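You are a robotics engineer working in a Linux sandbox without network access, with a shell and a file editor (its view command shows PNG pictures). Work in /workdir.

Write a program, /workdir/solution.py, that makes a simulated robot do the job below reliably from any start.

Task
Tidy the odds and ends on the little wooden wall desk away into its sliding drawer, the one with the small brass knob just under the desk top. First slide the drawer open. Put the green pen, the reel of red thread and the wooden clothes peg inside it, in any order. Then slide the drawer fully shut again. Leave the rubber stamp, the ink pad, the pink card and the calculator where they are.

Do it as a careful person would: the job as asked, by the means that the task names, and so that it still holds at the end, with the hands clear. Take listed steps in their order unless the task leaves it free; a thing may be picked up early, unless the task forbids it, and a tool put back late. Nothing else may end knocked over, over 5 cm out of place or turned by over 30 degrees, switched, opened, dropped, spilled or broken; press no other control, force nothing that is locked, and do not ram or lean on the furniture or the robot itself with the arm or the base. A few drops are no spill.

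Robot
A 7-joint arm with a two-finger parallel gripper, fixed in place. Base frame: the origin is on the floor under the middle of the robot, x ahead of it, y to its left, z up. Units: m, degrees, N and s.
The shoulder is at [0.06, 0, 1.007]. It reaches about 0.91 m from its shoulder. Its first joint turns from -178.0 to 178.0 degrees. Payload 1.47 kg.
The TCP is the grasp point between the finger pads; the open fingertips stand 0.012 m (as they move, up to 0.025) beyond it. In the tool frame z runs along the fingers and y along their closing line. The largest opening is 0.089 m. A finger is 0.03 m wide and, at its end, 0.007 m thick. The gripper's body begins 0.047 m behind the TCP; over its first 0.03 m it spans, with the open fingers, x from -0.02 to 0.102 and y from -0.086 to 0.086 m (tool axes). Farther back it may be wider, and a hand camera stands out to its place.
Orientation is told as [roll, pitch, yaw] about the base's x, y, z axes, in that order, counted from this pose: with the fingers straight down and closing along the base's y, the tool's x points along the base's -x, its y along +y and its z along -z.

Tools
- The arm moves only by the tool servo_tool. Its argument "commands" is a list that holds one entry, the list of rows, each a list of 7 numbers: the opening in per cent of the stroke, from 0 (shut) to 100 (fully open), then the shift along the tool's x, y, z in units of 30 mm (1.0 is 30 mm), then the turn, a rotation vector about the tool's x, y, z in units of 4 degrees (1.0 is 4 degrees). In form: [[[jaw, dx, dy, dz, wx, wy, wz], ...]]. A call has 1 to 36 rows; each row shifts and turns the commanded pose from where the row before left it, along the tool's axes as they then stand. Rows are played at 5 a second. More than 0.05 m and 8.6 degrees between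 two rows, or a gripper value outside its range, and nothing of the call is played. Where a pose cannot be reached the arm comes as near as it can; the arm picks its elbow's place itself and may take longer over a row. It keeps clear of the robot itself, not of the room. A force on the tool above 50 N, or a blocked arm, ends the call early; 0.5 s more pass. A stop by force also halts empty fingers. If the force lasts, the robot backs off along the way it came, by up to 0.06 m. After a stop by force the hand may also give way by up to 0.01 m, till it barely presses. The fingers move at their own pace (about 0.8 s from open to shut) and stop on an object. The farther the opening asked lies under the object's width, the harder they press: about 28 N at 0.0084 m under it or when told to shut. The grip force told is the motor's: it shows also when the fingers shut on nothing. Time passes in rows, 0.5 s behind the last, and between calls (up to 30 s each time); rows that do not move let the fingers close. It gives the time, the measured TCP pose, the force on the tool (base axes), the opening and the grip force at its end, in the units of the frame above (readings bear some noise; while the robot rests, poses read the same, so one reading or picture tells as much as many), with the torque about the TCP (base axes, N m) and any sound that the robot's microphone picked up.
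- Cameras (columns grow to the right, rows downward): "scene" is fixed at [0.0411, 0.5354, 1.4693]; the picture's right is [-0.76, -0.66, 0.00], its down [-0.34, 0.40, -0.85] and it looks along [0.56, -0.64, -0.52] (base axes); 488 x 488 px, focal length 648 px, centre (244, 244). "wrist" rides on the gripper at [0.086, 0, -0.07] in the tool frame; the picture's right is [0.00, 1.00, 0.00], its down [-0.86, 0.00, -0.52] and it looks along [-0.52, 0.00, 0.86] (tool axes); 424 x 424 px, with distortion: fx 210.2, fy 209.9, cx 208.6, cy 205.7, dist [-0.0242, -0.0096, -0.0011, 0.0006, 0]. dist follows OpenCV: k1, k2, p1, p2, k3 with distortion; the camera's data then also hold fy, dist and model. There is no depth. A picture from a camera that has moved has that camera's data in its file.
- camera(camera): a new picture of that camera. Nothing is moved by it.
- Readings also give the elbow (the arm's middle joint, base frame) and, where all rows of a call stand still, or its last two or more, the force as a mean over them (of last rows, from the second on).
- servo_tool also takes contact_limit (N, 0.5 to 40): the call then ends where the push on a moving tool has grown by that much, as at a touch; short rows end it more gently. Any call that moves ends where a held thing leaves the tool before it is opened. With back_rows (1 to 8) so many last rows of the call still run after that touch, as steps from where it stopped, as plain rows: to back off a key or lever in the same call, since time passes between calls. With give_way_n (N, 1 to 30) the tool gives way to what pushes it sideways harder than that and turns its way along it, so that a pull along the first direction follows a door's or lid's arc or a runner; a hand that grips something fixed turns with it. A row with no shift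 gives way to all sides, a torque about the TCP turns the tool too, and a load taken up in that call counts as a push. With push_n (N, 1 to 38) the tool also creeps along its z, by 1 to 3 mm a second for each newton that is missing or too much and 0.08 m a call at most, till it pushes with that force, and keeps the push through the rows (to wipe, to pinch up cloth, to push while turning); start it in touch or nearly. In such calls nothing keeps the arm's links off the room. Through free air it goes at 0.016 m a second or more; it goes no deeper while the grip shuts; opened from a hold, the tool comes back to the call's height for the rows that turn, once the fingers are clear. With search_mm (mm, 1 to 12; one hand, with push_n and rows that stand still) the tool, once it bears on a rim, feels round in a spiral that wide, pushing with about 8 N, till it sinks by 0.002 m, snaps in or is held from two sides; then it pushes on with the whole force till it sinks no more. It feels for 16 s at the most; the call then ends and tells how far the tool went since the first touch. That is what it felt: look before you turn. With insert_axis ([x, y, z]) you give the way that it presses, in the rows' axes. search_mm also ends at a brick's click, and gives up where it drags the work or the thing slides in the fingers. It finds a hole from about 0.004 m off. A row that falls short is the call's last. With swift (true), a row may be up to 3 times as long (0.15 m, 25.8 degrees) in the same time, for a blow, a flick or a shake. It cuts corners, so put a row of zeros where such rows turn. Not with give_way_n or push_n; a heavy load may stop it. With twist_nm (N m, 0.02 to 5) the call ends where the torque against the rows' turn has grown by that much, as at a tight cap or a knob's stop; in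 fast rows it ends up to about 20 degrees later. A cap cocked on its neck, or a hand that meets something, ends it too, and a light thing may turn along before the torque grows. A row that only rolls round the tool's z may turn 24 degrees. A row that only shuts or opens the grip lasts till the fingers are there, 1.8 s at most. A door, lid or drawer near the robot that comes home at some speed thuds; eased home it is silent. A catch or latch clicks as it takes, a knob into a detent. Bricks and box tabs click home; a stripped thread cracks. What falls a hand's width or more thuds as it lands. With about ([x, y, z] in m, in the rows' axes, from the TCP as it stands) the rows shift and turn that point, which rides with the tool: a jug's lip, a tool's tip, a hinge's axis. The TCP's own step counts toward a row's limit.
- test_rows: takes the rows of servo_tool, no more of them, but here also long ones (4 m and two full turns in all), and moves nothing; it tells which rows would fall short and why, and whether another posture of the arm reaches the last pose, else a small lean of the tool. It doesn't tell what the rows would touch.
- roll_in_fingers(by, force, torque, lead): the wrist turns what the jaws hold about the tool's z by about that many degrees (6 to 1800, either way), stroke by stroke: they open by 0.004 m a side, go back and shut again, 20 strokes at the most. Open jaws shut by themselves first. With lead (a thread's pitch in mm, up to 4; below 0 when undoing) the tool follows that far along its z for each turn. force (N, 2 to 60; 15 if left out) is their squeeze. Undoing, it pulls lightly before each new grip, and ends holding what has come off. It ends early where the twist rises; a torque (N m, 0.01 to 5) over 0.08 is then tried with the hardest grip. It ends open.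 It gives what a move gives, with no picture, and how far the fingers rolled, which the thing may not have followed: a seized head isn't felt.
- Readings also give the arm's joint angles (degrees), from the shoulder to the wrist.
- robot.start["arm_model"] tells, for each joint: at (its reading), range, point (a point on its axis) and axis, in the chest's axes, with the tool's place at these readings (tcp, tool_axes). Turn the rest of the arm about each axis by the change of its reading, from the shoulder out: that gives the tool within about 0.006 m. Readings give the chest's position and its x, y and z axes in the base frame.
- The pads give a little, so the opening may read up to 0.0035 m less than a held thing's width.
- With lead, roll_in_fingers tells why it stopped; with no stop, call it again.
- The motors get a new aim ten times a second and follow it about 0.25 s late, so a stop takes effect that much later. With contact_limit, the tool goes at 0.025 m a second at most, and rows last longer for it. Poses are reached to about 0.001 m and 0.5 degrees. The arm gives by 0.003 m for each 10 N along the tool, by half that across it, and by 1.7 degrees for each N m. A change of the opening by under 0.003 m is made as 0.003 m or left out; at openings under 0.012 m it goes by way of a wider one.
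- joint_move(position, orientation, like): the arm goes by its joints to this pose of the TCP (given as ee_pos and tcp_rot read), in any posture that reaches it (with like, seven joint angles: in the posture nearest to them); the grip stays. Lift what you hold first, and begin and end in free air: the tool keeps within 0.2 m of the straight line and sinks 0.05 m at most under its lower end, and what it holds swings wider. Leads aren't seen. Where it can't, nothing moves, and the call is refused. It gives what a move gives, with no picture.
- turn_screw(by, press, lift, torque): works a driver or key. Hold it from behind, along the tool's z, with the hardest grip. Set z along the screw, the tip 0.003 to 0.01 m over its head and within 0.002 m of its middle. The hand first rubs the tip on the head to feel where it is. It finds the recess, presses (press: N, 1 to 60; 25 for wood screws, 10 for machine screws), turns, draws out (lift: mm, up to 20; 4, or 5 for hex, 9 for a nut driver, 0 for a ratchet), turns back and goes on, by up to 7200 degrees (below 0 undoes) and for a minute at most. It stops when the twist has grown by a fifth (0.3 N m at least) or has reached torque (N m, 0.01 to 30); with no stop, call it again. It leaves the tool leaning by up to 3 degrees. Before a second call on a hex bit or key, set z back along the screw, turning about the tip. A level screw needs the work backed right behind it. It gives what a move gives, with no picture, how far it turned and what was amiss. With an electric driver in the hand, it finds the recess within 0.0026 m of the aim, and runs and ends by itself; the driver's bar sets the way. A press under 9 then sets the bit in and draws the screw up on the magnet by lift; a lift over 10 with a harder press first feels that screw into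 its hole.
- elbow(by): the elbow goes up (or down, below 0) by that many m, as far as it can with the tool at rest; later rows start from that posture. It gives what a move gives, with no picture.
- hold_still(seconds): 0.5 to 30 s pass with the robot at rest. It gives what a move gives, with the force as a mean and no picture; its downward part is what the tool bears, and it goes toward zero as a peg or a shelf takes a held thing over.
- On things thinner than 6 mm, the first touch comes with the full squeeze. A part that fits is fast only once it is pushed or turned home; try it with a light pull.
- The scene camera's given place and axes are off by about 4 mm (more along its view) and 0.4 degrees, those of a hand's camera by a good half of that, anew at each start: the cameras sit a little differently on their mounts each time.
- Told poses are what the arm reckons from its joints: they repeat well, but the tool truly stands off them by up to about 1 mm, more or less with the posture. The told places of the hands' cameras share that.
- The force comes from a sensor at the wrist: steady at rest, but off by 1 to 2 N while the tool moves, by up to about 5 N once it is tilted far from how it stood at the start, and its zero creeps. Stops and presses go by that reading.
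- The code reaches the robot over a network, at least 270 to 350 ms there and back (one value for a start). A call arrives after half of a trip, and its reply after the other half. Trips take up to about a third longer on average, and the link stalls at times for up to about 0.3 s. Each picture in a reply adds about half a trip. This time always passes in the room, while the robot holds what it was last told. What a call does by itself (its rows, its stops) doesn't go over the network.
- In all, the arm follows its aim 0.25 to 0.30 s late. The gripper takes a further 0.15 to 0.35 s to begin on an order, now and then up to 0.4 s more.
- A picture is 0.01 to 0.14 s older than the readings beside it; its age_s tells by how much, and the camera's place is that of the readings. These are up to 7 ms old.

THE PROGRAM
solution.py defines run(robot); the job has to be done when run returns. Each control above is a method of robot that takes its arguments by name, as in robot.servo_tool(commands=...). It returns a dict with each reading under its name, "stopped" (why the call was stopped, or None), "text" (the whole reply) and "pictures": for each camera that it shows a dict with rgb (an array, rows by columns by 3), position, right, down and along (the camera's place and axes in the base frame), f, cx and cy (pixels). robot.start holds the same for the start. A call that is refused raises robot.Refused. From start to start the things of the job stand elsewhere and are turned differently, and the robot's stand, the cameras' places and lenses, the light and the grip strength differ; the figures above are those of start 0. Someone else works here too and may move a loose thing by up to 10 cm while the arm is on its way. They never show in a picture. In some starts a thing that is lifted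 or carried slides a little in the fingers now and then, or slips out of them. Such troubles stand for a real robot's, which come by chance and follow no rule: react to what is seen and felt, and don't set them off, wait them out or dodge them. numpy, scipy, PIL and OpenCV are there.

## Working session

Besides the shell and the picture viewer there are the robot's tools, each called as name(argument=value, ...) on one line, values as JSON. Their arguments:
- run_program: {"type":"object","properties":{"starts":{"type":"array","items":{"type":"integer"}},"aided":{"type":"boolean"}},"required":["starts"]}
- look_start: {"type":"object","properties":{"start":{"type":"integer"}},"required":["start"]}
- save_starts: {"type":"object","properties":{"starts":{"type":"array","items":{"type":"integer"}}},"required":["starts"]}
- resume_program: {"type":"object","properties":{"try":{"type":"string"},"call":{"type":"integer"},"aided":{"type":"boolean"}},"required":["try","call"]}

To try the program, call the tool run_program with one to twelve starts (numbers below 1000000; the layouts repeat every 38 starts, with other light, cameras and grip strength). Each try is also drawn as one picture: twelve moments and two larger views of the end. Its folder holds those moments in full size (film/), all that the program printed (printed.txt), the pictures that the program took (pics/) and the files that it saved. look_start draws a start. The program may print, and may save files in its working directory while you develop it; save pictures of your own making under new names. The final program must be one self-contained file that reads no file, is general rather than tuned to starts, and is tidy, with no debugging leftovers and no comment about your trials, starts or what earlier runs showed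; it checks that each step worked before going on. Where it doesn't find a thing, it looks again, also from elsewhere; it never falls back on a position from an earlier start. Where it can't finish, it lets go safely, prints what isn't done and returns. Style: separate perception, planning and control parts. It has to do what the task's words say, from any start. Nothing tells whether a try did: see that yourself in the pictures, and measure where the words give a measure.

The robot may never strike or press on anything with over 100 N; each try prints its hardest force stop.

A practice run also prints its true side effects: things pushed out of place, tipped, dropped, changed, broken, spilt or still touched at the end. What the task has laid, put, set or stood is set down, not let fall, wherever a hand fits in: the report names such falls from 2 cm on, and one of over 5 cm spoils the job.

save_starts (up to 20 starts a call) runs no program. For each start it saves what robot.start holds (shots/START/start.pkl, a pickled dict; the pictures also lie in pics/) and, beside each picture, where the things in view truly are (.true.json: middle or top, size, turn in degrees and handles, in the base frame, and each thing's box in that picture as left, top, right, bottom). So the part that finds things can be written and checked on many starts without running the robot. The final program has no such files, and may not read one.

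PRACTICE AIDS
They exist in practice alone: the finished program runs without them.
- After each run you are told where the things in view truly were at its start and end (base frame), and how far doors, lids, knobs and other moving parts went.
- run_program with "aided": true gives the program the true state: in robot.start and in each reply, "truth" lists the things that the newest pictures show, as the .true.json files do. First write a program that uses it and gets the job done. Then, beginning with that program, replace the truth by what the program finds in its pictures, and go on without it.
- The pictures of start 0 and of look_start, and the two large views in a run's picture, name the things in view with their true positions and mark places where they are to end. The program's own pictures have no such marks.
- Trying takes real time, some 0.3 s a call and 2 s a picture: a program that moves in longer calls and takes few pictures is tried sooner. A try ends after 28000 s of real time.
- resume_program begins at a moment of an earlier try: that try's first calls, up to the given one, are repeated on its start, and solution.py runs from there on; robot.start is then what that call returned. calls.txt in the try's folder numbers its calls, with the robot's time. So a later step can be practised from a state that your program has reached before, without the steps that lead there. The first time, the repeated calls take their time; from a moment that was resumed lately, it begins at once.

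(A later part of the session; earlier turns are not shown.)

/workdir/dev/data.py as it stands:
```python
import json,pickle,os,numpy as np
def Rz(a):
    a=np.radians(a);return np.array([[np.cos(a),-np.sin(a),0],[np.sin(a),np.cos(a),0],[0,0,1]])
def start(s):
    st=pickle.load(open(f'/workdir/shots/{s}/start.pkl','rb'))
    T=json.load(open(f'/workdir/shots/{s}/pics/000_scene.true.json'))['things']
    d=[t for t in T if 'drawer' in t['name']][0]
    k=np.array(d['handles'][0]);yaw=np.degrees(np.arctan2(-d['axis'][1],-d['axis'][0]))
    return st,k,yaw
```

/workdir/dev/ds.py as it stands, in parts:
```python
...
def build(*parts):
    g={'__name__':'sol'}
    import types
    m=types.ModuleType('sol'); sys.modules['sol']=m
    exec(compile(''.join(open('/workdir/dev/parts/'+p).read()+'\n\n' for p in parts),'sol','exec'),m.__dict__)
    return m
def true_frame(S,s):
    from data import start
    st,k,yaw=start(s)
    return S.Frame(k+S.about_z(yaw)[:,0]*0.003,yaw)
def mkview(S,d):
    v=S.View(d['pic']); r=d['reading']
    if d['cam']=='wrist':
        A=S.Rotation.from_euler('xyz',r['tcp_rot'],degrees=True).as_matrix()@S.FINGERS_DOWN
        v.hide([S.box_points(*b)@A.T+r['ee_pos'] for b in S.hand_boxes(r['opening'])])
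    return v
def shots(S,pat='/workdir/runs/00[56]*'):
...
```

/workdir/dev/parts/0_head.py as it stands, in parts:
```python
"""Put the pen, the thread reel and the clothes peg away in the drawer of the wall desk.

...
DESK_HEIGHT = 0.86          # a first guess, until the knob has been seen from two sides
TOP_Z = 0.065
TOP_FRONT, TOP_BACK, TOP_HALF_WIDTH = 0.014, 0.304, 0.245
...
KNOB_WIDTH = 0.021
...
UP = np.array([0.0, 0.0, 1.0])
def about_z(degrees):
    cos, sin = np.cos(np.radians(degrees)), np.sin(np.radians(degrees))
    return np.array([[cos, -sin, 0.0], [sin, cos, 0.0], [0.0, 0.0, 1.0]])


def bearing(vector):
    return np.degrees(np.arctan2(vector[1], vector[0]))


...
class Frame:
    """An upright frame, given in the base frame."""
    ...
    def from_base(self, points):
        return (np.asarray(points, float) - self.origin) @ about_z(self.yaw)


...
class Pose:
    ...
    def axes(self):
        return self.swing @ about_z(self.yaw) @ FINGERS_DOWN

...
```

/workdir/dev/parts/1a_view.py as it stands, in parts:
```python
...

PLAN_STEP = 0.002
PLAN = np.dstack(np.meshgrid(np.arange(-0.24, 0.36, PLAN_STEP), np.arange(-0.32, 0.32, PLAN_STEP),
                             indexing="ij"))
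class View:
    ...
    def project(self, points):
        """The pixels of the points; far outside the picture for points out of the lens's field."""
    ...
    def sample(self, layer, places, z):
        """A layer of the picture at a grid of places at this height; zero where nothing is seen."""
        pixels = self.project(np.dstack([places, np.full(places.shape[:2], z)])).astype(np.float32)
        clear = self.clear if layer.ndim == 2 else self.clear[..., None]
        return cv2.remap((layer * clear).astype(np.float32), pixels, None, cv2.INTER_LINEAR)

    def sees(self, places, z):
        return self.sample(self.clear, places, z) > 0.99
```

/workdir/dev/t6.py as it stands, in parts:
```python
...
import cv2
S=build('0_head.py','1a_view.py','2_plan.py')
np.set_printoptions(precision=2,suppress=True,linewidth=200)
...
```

View /tmp/mask.png

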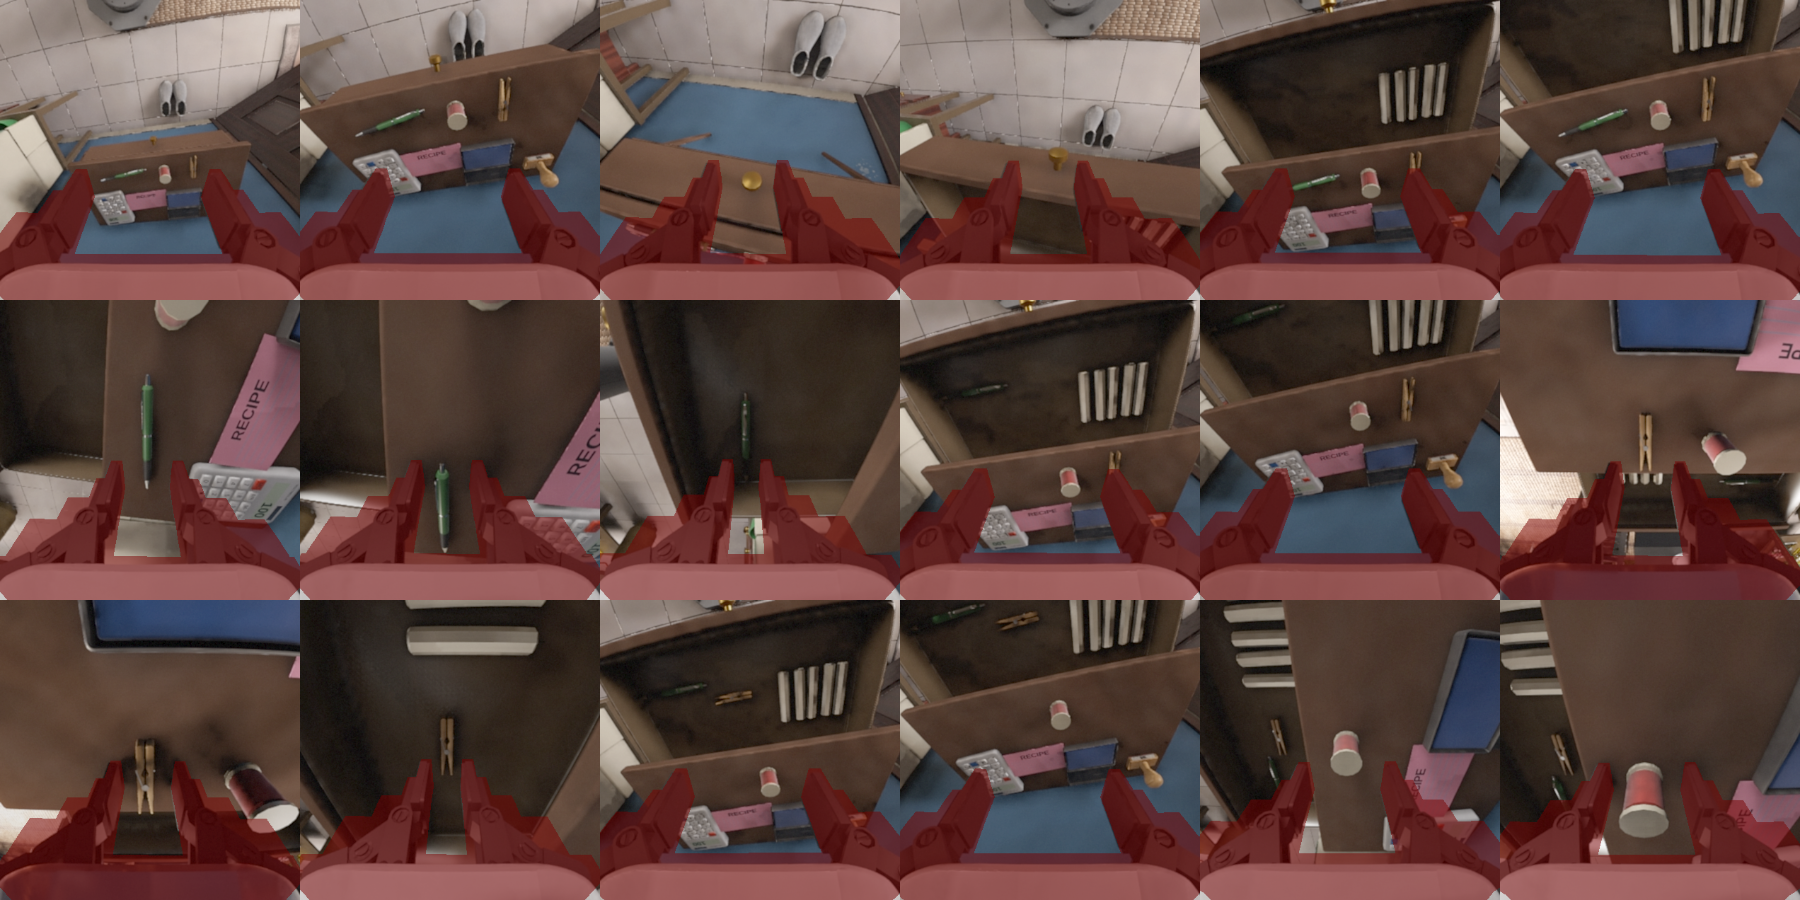

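View /tmp/pen.png

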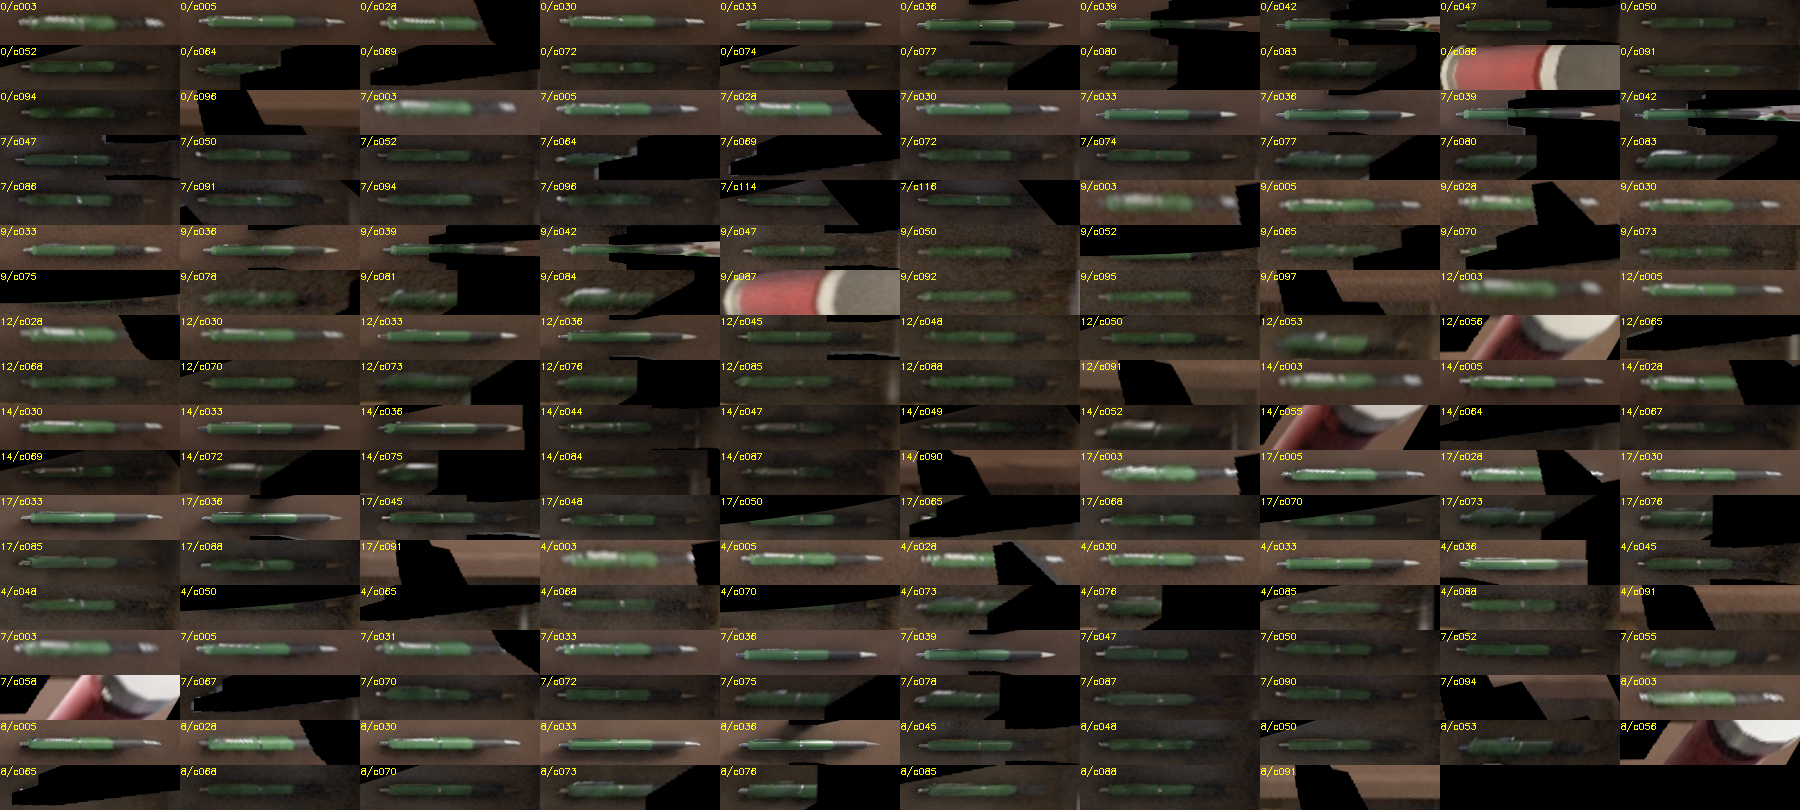

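View /tmp/peg.png

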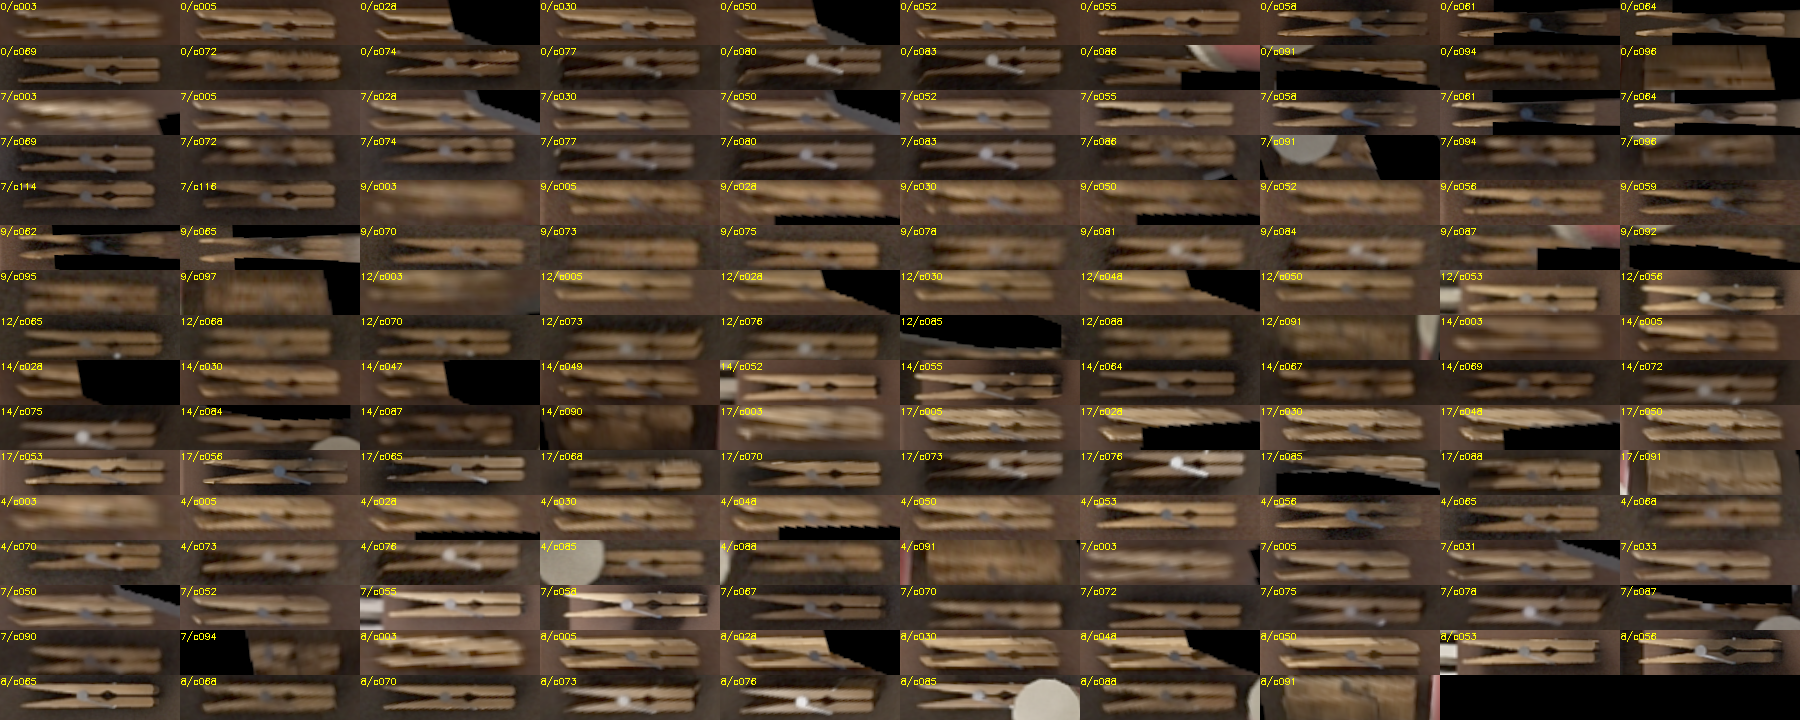

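View /tmp/reel.png

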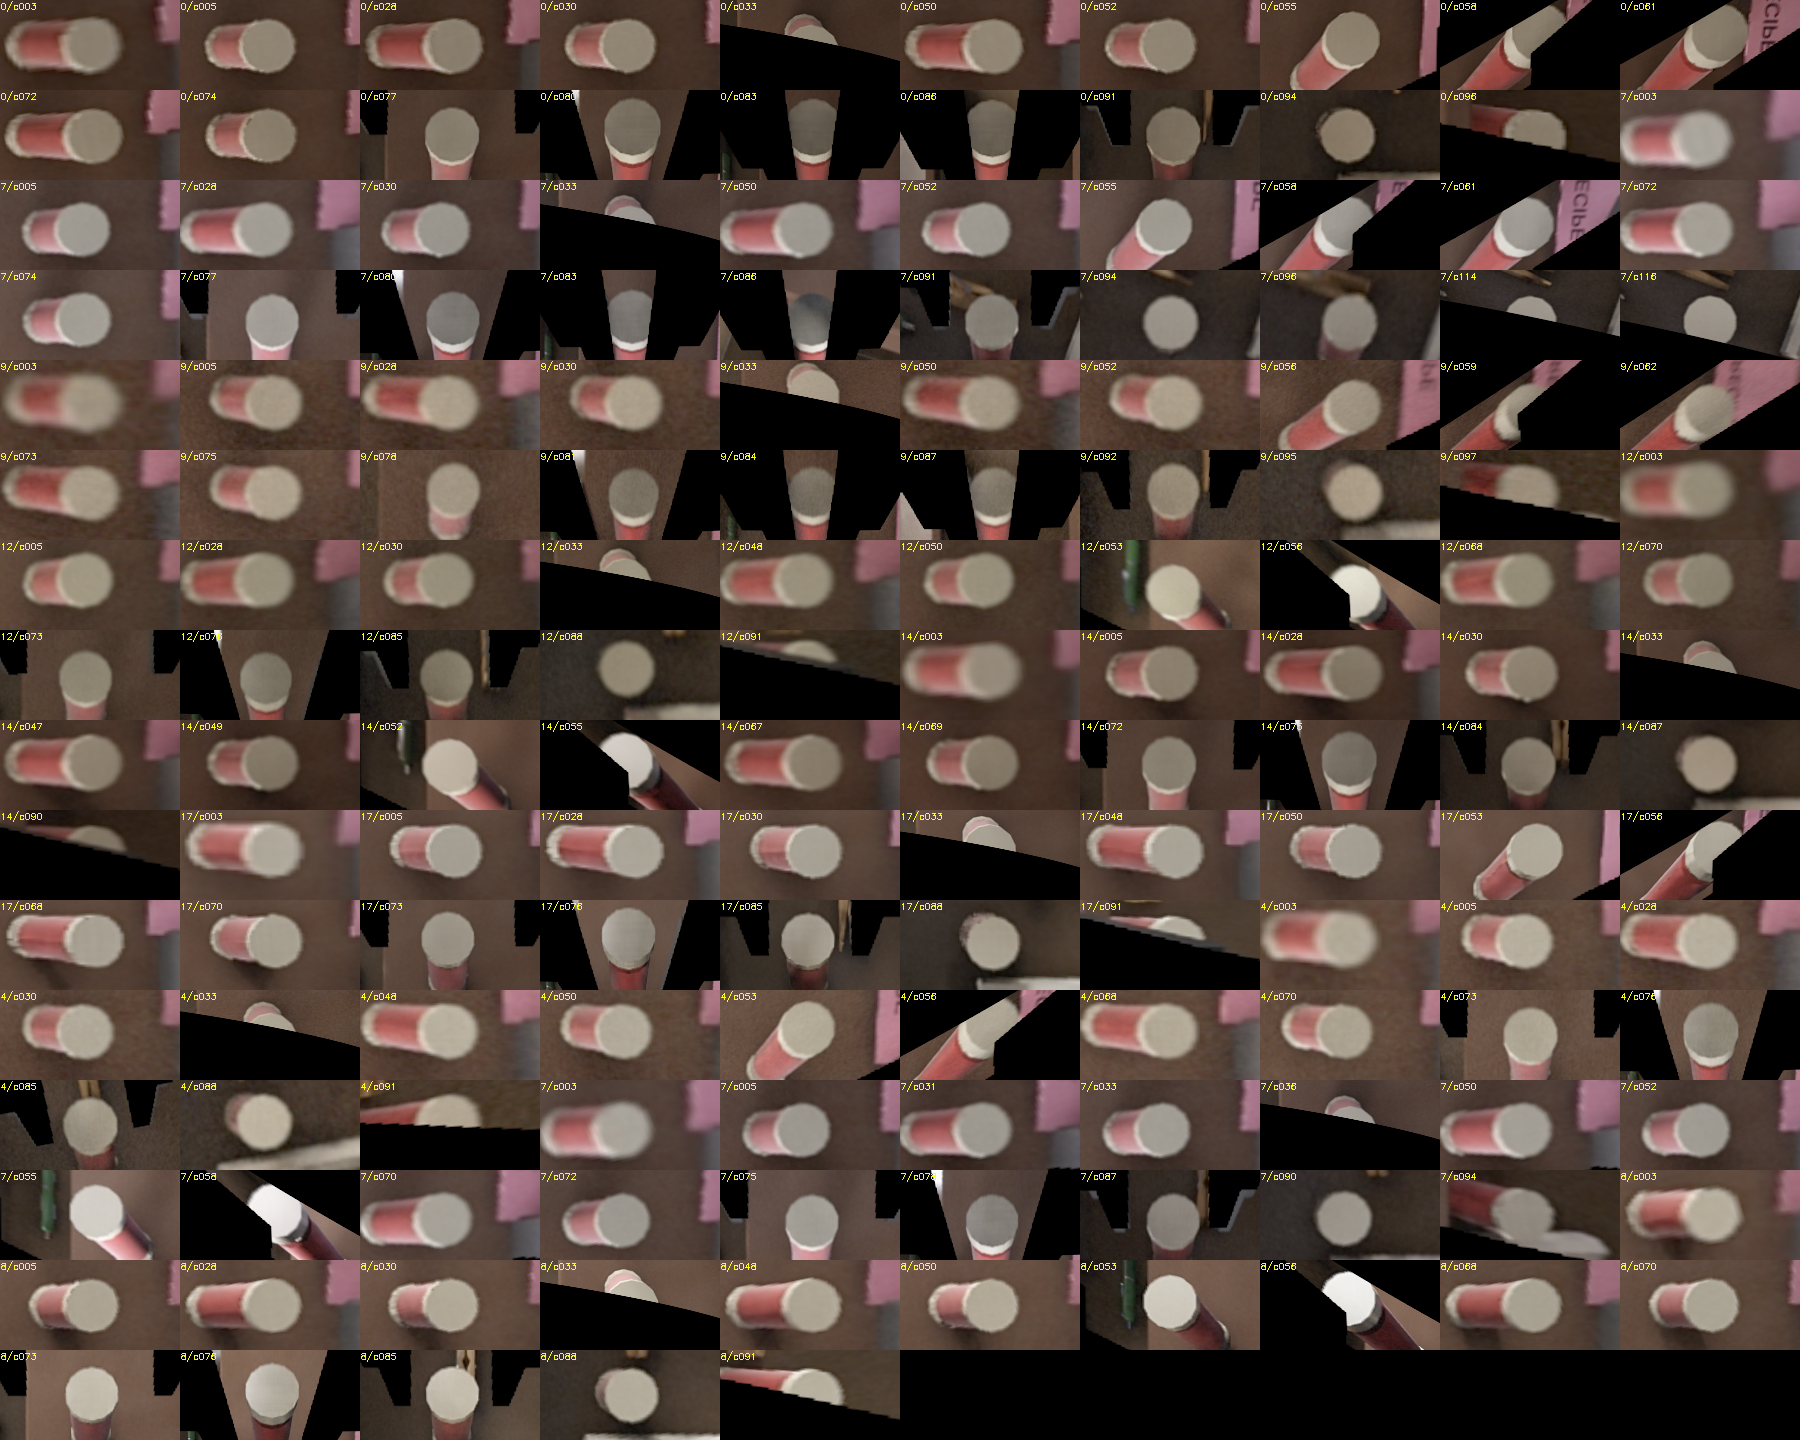

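```bash
cd /workdir/dev; cat > t7.py <<'EOF'
from ds import *
import cv2,collections
S=build('0_head.py','1a_view.py','2_plan.py')
np.set_printoptions(precision=2,suppress=True,linewidth=200)
R=collections.defaultdict(list)
x,y=S.PLAN[...,0],S.PLAN[...,1]
for s in shots(S):
    v=s['view']; o=s['d']['reading']['opening']
    if o<0.035 and s['tcp'][2]>0.06 : continue
    if s['tcp'][0]<-0.15 and s['tcp'][2]<0.1: continue
    bg={}
    for lv,z,m in(('top',S.TOP_Z,(x>0.02)&(x<0.15)&(abs(y)<0.24)),('floor',S.FLOOR_Z,(x>0.05-s['out'])&(x<0)&(abs(y)<0.19))):
        ok=v.sees(S.PLAN,z)&m
        if ok.sum()>1000: bg[lv]=np.median(v.sample(v.colour,S.PLAN,z)[ok],0); R['bg '+lv].append(bg[lv])
    if len(bg)==2: R['floor-top'].append(bg['floor']-bg['top'])
    def patch(key,c,yaw,xs,ys,z,lv,sel=None):
        g=np.dstack(np.meshgrid(np.linspace(*xs,30),np.linspace(*ys,9)))@S.about_z(yaw)[:2,:2].T+c[:2]
        ok=v.sees(g,z)
        if ok.mean()<.8 or lv not in bg: return
        C=v.sample(v.colour,g,z)[ok]-bg[lv]
        if sel: k=sel(C); C=C[k>=np.median(k)]
        R[key+' '+lv].append(np.median(C,0))
    for n,t in s['T'].items():
        c=t['c']; lv='top' if c[2]>0.04 else 'floor'
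        if c[0]>0.014 and c[2]<0.03: continue
        if lv=='floor' and s['tcp'][0]>0.0: continue
        if n=='pen':
            patch('green',c,t['yaw'],(-.055,.02),(-.005,.005),c[2]+.002,lv,lambda C:-C[:,0])
            patch('grip',c,t['yaw'],(.03,.05),(-.004,.004),c[2]+.002,lv,lambda C:-C[:,0])
            patch('tip',c,t['yaw'],(.057,.068),(-.003,.003),c[2],lv,lambda C:C[:,2])
        if n=='clothes peg': patch('peg',c,t['yaw'],(-.03,.035),(-.007,.007),c[2]+.004,lv,lambda C:C[:,2])
        if n=='thread reel':
            patch('cap',c,0,(-.008,.008),(-.008,.008),c[2]+.02,lv)
            d=v.position-c; 
            if np.hypot(*d[:2])>0.3*d[2]:
                u=d[:2]/np.hypot(*d[:2]); patch('red',c+[*(u*.013),0],S.bearing(u),(-.001,.001),(-.005,.005),c[2],lv)
    if s['tcp'][2]>0.15:
        patch('card',np.array([.178,-.045,0]),0,(-.02,.02),(-.03,.03),S.TOP_Z+.005,'top')
        patch('calc',np.array([.203,-.16,0]),0,(-.02,.02),(-.02,.02),S.TOP_Z+.015,'top')
        patch('stamp',np.array([.233,.19,0]),0,(-.01,.01),(-.02,.02),S.TOP_Z+.02,'top')
        patch('lid',np.array([.27,.07,0]),0,(-.01,.01),(-.03,.03),S.TOP_Z+.01,'top')
        patch('backwood',np.array([.28,-.06,0]),0,(-.01,.01),(-.03,.03),S.TOP_Z,'top')
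        patch('candle',np.array([.15-s['out'],.13,0]),0,(-.03,.03),(-.04,.04),S.FLOOR_Z+.015,'floor',lambda C:C[:,2])
for k in sorted(R):
    A=np.array(R[k]); P=np.percentile(A,[0,5,50,95,100],axis=0)
    print(f'{k:15s}{len(A):4d} a',P[:,0],'b',P[:,1],'v',P[:,2])
EOF
python3 t7.py
```

```text
backwood top     90 a [-0.1  -0.09 -0.06 -0.02 -0.01] b [-0.14 -0.09 -0.07 -0.03 -0.02] v [-0.62 -0.58 -0.42 -0.31 -0.28]
bg floor        145 a [0.18 0.19 0.25 0.3  0.44] b [0.1  0.14 0.23 0.3  0.35] v [2.56 2.72 3.05 3.49 4.  ]
bg top          164 a [0.27 0.34 0.38 0.47 0.48] b [0.11 0.16 0.28 0.34 0.36] v [3.09 3.2  3.58 3.79 4.21]
calc top         55 a [-0.39 -0.38 -0.35 -0.33 -0.33] b [-0.3  -0.28 -0.26 -0.23 -0.22] v [0.71 0.8  1.08 1.16 1.17]
candle floor     48 a [-0.18 -0.17 -0.13 -0.11 -0.09] b [-0.13 -0.12 -0.07 -0.03 -0.01] v [1.24 1.33 1.56 1.93 2.09]
cap floor        20 a [-0.16 -0.15 -0.12 -0.09 -0.09] b [-0.09 -0.07 -0.01  0.02  0.02] v [1.36 1.37 1.69 1.94 1.94]
cap top         102 a [-0.38 -0.32 -0.3  -0.28 -0.27] b [-0.24 -0.13 -0.1  -0.06 -0.04] v [0.78 0.89 1.15 1.24 1.63]
card top         91 a [0.13 0.13 0.17 0.21 0.22] b [-0.51 -0.48 -0.46 -0.41 -0.39] v [0.72 0.76 0.9  1.04 1.08]
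floor-top       121 a [-0.22 -0.2  -0.14 -0.04  0.  ] b [-0.11 -0.09 -0.04  0.02  0.05] v [-0.83 -0.74 -0.46 -0.12  0.05]
green floor      46 a [-0.69 -0.69 -0.64 -0.41 -0.35] b [0.08 0.15 0.33 0.4  0.42] v [-0.26 -0.21  0.09  0.28  0.32]
green top        52 a [-0.97 -0.95 -0.88 -0.69 -0.67] b [0.17 0.2  0.29 0.32 0.33] v [-0.32  0.02  0.37  0.64  0.74]
grip floor       45 a [-0.23 -0.2  -0.15 -0.09 -0.05] b [-0.21 -0.19 -0.12 -0.04 -0.02] v [-0.83 -0.77 -0.57 -0.29 -0.13]
grip top         47 a [-0.35 -0.33 -0.3  -0.25 -0.2 ] b [-0.23 -0.23 -0.2  -0.17 -0.16] v [-0.31 -0.24 -0.02  0.37  0.66]
lid top          67 a [-0.45 -0.44 -0.37 -0.34 -0.33] b [-0.39 -0.36 -0.32 -0.28 -0.26] v [-0.56 -0.53 -0.4  -0.27 -0.25]
peg floor        33 a [-0.15  0.02  0.14  0.16  0.18] b [-0.09  0.08  0.24  0.28  0.29] v [0.57 0.62 0.86 1.13 1.83]
peg top          61 a [-0.12 -0.11 -0.07 -0.04 -0.02] b [0.09 0.1  0.16 0.2  0.21] v [0.19 0.29 0.66 0.8  0.83]
red floor        10 a [0.32 0.39 0.54 0.59 0.6 ] b [-0.13 -0.13 -0.11 -0.05 -0.04] v [-0.54 -0.29  0.21  0.67  0.77]
red top         111 a [-0.11  0.24  0.49  0.65  0.75] b [-0.31 -0.25 -0.2  -0.17 -0.14] v [-1.27 -0.37  0.79  1.12  1.32]
stamp top        36 a [-0.02 -0.02 -0.    0.02  0.03] b [0.2  0.21 0.24 0.29 0.29] v [0.33 0.36 0.51 0.67 0.68]
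tip floor        45 a [-0.1  -0.09  0.04  0.08  0.12] b [-0.17 -0.1   0.09  0.14  0.21] v [-0.5  -0.47 -0.24  0.11  0.24]
tip top          45 a [-0.42 -0.4  -0.33 -0.27 -0.27] b [-0.3  -0.28 -0.21 -0.11 -0.08] v [0.62 0.81 1.15 1.42 1.53]
```

```bash
cd /workdir/dev; cat > parts/1b_find.py <<'EOF'
def ramp(values, low, high):
    return np.clip((values - low) / (high - low), 0.0, 1.0)


def grid(xs, ys, step):
    return np.dstack(np.meshgrid(np.arange(*xs, step), np.arange(*ys, step), indexing="ij"))


def is_wood(colour, tolerance):
    return np.linalg.norm(colour[..., :2] - WOOD, axis=-1) < tolerance


def guess_desk(views):
    """The desk's frame to a few centimetres, or None.

    Seen from above, the desk is a wooden oblong with a pink card on it and a blue wall behind."""
    step, corner = 0.01, np.array([-0.12, -0.32])
    x, y = np.moveaxis(grid((corner[0], 0.41), (corner[1], 0.325), step), -1, 0)
    top = (x > TOP_FRONT) & (x < TOP_BACK) & (np.abs(y) < TOP_HALF_WIDTH)
    wall = x >= TOP_BACK
    pattern = np.dstack([1.5 * top - 0.5 * wall - 0.5, 1.0 * wall - top, 8.0 * top - 4.0]) / top.sum()
    layers = []
    for view in views:
        redness, yellowness, brightness = np.moveaxis(view.colour, -1, 0)
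        layers.append(np.dstack([is_wood(view.colour, 0.16) & (brightness > 2.6) & (brightness < 4.7),
                                 (redness < -0.18) & (yellowness < -0.1) & (yellowness > -0.5),
                                 (redness > 0.4) & (yellowness < -0.02) & (brightness > 3.5)]))
    places = grid((0.1, 1.35), (-0.8, 0.8), step)
    best, desk = 0.0, None
    for yaw in np.arange(-180.0, 180.0, 3.0):
        turned = places @ about_z(yaw)[:2, :2].T
        plan = sum(view.sample(layer, turned, DESK_HEIGHT) for view, layer in zip(views, layers))
        scores = cv2.matchTemplate(plan, pattern.astype(np.float32), cv2.TM_CCORR)
        if scores.max() > best:
            best, cell = scores.max(), np.unravel_index(scores.argmax(), scores.shape)
            desk = Frame(about_z(yaw) @ [*(places[cell] - corner), DESK_HEIGHT - TOP_Z], yaw)
    return desk if best > 0.6 else None


def desk_yaw(views, desk):
    """The bearing of the desk's x axis: the one at which the long edges run straight across."""
    places = grid((-0.15, 0.15), (-0.2, 0.2), 0.001)

    def sharpness(yaw):
        total = 0.0
        for view in views:
            turned = places @ about_z(yaw)[:2, :2].T + desk.origin[:2]
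            height = desk.origin[2] + TOP_Z
            seen = view.sees(turned, height)
            steps = np.diff(view.sample(view.colour, turned, height), axis=0)
            total += np.square((steps * (seen[1:] & seen[:-1])[..., None]).sum(1)).sum()
        return total

    yaw = max(desk.yaw + np.arange(-20.0, 20.1, 1.0), key=sharpness)
    return max(yaw + np.arange(-1.0, 1.01, 0.1), key=sharpness)


def knob_sight(view, expected, within):
    """The ray from the camera to the head of the brass knob near the expected place, or None."""
    redness, yellowness, brightness = np.moveaxis(view.colour, -1, 0)
    wood = np.median(view.colour[is_wood(view.colour, 0.2) & (view.clear > 0)], axis=0)
    brass = (ramp(yellowness - wood[1], 0.15, 0.35) * ramp(redness - wood[0], -0.4, -0.25) * view.clear)
    scale = view.focal[0] / ((expected - view.position) @ view.axes[2])
    radius = abs(scale) * KNOB_WIDTH / 2
    rows, columns = np.indices(brass.shape)
    pixels = np.dstack([columns, rows])
    near = np.linalg.norm(pixels - view.project(expected), axis=-1) < within * scale
    fullness = (cv2.GaussianBlur(brass, (0, 0), radius * 0.6) - cv2.GaussianBlur(brass, (0, 0), radius * 2)) * near
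    if fullness.max() < 0.15:
        return None
    peak = pixels[np.unravel_index(fullness.argmax(), fullness.shape)]
    weights = brass * (np.linalg.norm(pixels - peak, axis=-1) < 1.2 * radius)
    return view.position, view.ray((pixels * weights[..., None]).sum((0, 1)) / weights.sum())


def meeting_point(sights, height):
    """The point nearest to the rays; where they leave it open, it is taken to be at this height."""
    normal, target = 1e-4 * np.outer(UP, UP), 1e-4 * height * UP
    for origin, ray in sights:
        across = np.eye(3) - np.outer(ray, ray)
        normal, target = normal + across, target + across @ origin
    return np.linalg.solve(normal, target)


EOF
python3 - <<'EOF'
p='parts/1a_view.py'; s=open(p).read()
s=s.replace('PLAN_STEP = 0.002\n','WOOD = (0.39, 0.28)         # redness and yellowness of the desk\nPLAN_STEP = 0.002\n')
open(p,'w').write(s)
EOF
cat > t8.py <<'EOF'
from ds import *
from data import start
import time
S=build('0_head.py','1a_view.py','1b_find.py','2_plan.py')
np.set_printoptions(precision=1,suppress=True,linewidth=200)
def err(F,G): return f'{G.from_base(F.origin)*1000} {F.yaw-G.yaw:5.1f}' if F else 'None'
if 'c' in sys.argv:
  for s in range(20):
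    st,k,yaw=start(s); G=true_frame(S,s)
    vs=[mkview(S,dict(pic=st['pictures'][n],cam=n,reading=st)) for n in('scene','wrist')]
    t=time.time(); print(s,*[err(S.guess_desk(u),G) for u in (vs,vs[:1],vs[1:])],round(time.time()-t,1),sep=' | ')
import itertools
for r,L in itertools.groupby(shots(S),key=lambda s:s['name'].split('/')[0]):
    L=list(L); G=L[0]['frame']; t=time.time()
    F=S.guess_desk([L[0]['base']]); print(r,'staging',err(F,G))
    print('   yaw',[round(S.desk_yaw([x['base'] for x in u],F)-G.yaw,1) for u in (L[:1],L[1:2],L[:2])],round(time.time()-t,1))
    sg=[S.knob_sight(L[0]['base'],F.origin,0.07)]
    k=S.meeting_point(sg,0.795); print('   1',G.from_base(k)*1000,end='')
    for x in L[1:3]:
        sg.append(S.knob_sight(x['base'],k,0.03)); k=S.meeting_point(sg,0.795); print('   n',G.from_base(k)*1000,end='')
    print('  last two',G.from_base(S.meeting_point(sg[1:],0.795))*1000)
    for x in L[3:]:
        e=np.array([-x['out'],0,0]); s=S.knob_sight(x['view'],e,0.03); uv=x['view'].project(e)
        vis=0<uv.min() and uv.max()<424 and x['view'].clear[int(uv[1]),int(uv[0])]>0
        if s or vis: print('      ',x['name'][-4:],vis,s and ((S.meeting_point([s],0)-e)*1000),end='')
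    print()
EOF
python3 t8.py c
```

```text
0 | [-38.9 -42.   -0. ]  12.0 | [-30.9 -38.6  -0. ]  15.0 | [-38.9 -42.   -0. ]  12.0 | 2.2
1 | [-17.   0.  -0.]   0.0 | [-517.  500.   -0.]  90.0 | [-17.   0.  -0.]   0.0 | 2.1
2 | [-12.5   1.6  -0. ]  -3.0 | [-14.1 -28.4  -0. ]  -3.0 | None | 2.1
3 | [-32.1  -7.1  -0. ]   3.0 | [-49.7 -29.7  -0. ]  15.0 | None | 2.2
4 | [ -7. -20.  -0.]   0.0 | [-7. 30. -0.]   0.0 | [-39.1 -28.6  -0. ]  -6.0 | 2.2
5 | [-17.  10.  -0.]   0.0 | [-17.  10.  -0.]   0.0 | None | 2.3
6 | [-14.5  18.6  -0. ]  -6.0 | [-14.3  28.5  -0. ]  -9.0 | [-17.   0.  -0.]   0.0 | 2.2
7 | [-44.5 -18.9  -0. ]  -6.0 | [-27.8 -45.6  -0. ]  -3.0 | None | 2.3
8 | [-4.8  5.9 -0. ]  -3.0 | [ -4.7 144.4  -0. ]   3.0 | [ 0.9 21.5 -0. ]  -6.0 | 2.3
9 | [-17.   0.  -0.]   0.0 | [-28.9 -23.5  -0. ]   6.0 | [-17.   0.  -0.]   0.0 | 2.3
10 | [-42.8  35.   -0. ] -12.0 | [-31.   42.7  -0. ] -12.0 | None | 2.3
11 | [-17.   0.  -0.]   0.0 | [-50.   9.  -0.] -15.0 | [-20.  -12.5  -0. ]   6.0 | 2.3
12 | [-27.1   9.7  -0. ] -12.0 | [ -3.3 172.7  -0. ]  -6.0 | [-1.1 27.3 -0. ] -24.0 | 2.3
13 | [-27. -10.  -0.]   0.0 | [-51.4 -36.3  -0. ]  15.0 | [-38.6  20.6  -0. ]  -9.0 | 2.2
14 | [-35.4  10.7  -0. ]  -6.0 | [-37.2  11.9  -0. ]  -9.0 | [-28.3 -71.2  -0. ]  18.0 | 2.3
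15 | [-6.9  6.2 -0. ]  -3.0 | [-13.7 118.8  -0. ]   6.0 | [-17.9 -32.4  -0. ]   6.0 | 2.3
16 | [-17.   0.  -0.]   0.0 | [-18.8 121.1  -0. ]   3.0 | None | 2.1
17 | [-17.2  -0.   -0. ]   0.0 | [-58.7  58.3  -0. ] -15.0 | [-17.2  -0.   -0. ]   0.0 | 2.4
18 | [-59.5 -22.   -0. ]   6.0 | [-43.5 -20.   -0. ]   9.0 | [-58.4 -31.9  -0. ]   6.0 | 2.4
19 | [-12.6  -1.   -0. ]  -3.0 | [-25.4  21.1  -0. ] -12.0 | None | 2.2
005_start0 staging [-17.3 -47.6  -0. ]  12.0
   yaw [np.float64(0.3), np.float64(0.2), np.float64(0.2)] 7.1
   1 [ 1.5 -0.9 -0. ]   n [-6.5  0.4 14.5]   n [-2.3  0.1  2.2]  last two [-4.   0.5  2.1]
       c025 True [0.5 0.5 0. ]       c028 True [-3.9 -2.6 -0. ]       c042 True [-9.9  4.3  0. ]       c050 True [-3.5 -2.1  0. ]       c064 True None       c069 True None       c072 True [-3.6 -2.5  0. ]       c086 True [-9.5 -1.8 -0. ]       c091 True None       c094 True [-2.9 -2.2  0. ]       c096 True [0.8 0.4 0. ]       c114 True [-0.1  0.7 -0. ]       c116 True [-3.  -0.4 -0. ]
005_start7 staging [-47.3  -6.4  -0. ]   3.0
   yaw [np.float64(0.0), np.float64(0.1), np.float64(0.0)] 7.6
   1 [-1.6  1.3  0. ]   n [-6.5  2.4  9.1]   n [-2.5  1.2 -2.8]  last two [-4.   1.2 -2.9]
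       c025 True [-3.2  0.2  0. ]       c028 True [-6.5 -1.4 -0. ]       c042 True [-8.4  3.1 -0. ]       c050 True [-7.5 -1.4 -0. ]       c064 True None       c072 True [-6.9 -1.7  0. ]       c086 True [-5.5  0.   0. ]       c091 True [-5.1  0.1 -0. ]       c094 True [-6.7 -1.2 -0. ]       c096 True [-5.   0.9 -0. ]
005_start9 staging [-6.9  6.2 -0. ]  -3.0
   yaw [np.float64(0.3), np.float64(0.2), np.float64(0.2)] 6.5
   1 [ 5.  -1.1  0. ]   n [ 2.5 -0.8  4.4]   n [ 5.2 -0.8 -2.9]  last two [ 4.3 -0.6 -2.9]
       c025 True [ 1.3  0.2 -0. ]       c028 True [-0.5 -3.2  0. ]       c042 True [-5.4 -4.3  0. ]       c050 True [ 0.9 -2.1  0. ]       c065 True None       c073 True [ 0.8 -2.8 -0. ]       c078 True None       c087 True [-4.4 -2.8 -0. ]       c092 True None       c095 True [ 0.8 -1.8 -0. ]       c097 True [ 1.8  0.2 -0. ]       c115 True [-1.8 -0.7  0. ]       c117 True [ 3.8 -0.9  0. ]
006_start12 staging [-29.1 -39.9  -0. ]  12.0
   yaw [np.float64(0.2), np.float64(0.2), np.float64(0.2)] 5.6
   1 [-0.7 -3.5  0. ]   n [-2.9 -2.8  4. ]   n [-1.1 -3.4 -1. ]  last two [-1.8 -3.3 -1. ]
       c025 True [-0.7 -3.2 -0. ]       c028 True [-6.4 -6.2 -0. ]       c048 True [-5.5 -6.3  0. ]       c065 True None       c068 True [-6.6 -6.4  0. ]       c085 True None       c088 True [-6.9 -6.6 -0. ]       c091 True [-0.7 -3.2  0. ]       c109 True [-4.3 -3.5  0. ]       c111 True [-2.1 -2.3 -0. ]
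006_start14 staging [-26.3 -28.7  -0. ]   9.0
   yaw [np.float64(-0.1), np.float64(-0.1), np.float64(-0.1)] 5.8
   1 [ 3.4 -2.5 -0. ]   n [-4.2 -0.7 13.5]   n [ 0.  -1.3  1.5]  last two [-1.7 -0.7  1.4]
       c025 True [ 1.5 -1.2  0. ]       c028 True [-2.4 -2.5 -0. ]       c044 True [-16.3   3.1  -0. ]       c047 True [-0.8 -2.7 -0. ]       c064 True None       c067 True [-0.5 -2.6 -0. ]       c084 True None       c087 True [-1.7 -3.   0. ]       c090 True [ 1.2 -1.2  0. ]       c108 True [ 1.5 -1.2 -0. ]       c110 True [-1.3 -0.5  0. ]
006_start17 staging [-7.2 -0.  -0. ]   0.0
   yaw [np.float64(0.1), np.float64(0.1), np.float64(0.1)] 6.2
   1 [ 3.6 -2.7  0. ]   n [-1.  -2.4  8.2]   n [ 1.5 -2.2  1.4]  last two [ 0.6 -1.9  1.4]
       c025 True [ 3.5 -1.5 -0. ]       c028 True [ 1.  -1.3  0. ]       c048 True [ 1.1 -0.9 -0. ]       c068 True [ 1.6 -1.4 -0. ]       c085 True None       c088 True [ 1.6 -1.3 -0. ]       c091 True [ 3.7 -1.4 -0. ]       c109 True [ 3.6 -1.3  0. ]       c111 True [ 1.2 -1.9  0. ]
006_start4 staging [-7.3 -1.2 -0. ]  -3.0
   yaw [np.float64(0.1), np.float64(-0.1), np.float64(-0.1)] 6.1
   1 [ 0.3 -3.6 -0. ]   n [-7.1 -2.6 13.4]   n [-2.4 -2.6 -0. ]  last two [-4.2 -2.  -0. ]
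       c025 True [-0.7 -1.2  0. ]       c028 True [ 0.8 -1.9 -0. ]       c048 True [ 2. -2.  0.]       c068 True [ 0.6 -1.6  0. ]       c085 True None       c088 True [ 0.5 -2.1 -0. ]       c091 True [-1.2 -1.3 -0. ]       c109 True [-5.4 -1.8 -0. ]       c111 True [-4.6 -1.6  0. ]
006_start7 staging [-47.3  -6.4  -0. ]   3.0
   yaw [np.float64(0.0), np.float64(0.1), np.float64(0.0)] 5.8
   1 [-1.5  2.  -0. ]   n [-6.4  3.   9.1]   n [-2.5  1.7 -2.5]  last two [-4.   1.6 -2.6]
       c026 True [-4.1  0.3 -0. ]       c031 True [-7.3 -1.  -0. ]       c047 True [-6.5  2.   0. ]       c050 True [-6.8 -0.6  0. ]       c067 True None       c070 True [-6.8 -0.7  0. ]       c087 True None       c090 True [-6.9 -0.9  0. ]       c094 True [-4.2  0.6 -0. ]       c112 True [-9.3  0.9 -0. ]       c115 True [-4.5  2.5  0. ]
006_start8 staging [-27.4 -31.7  -0. ]   9.0
   yaw [np.float64(0.1), np.float64(0.1), np.float64(0.1)] 5.9
   1 [ 3.7 -1.3 -0. ]   n [-3.  -0.  11.9]   n [ 1.3 -0.7 -0.2]  last two [-0.3 -0.4 -0.3]
       c025 True [ 0.9 -0.1  0. ]       c028 True [-2.3  2.2 -0. ]       c048 True [-2.8  2.4 -0. ]       c068 True [-3.4  2.1 -0. ]       c085 True None       c088 True [-3.2  2.5  0. ]       c091 True [1.  0.3 0. ]       c109 True [-0.9 -0.4 -0. ]       c111 True [-0.5 -0.7 -0. ]
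```

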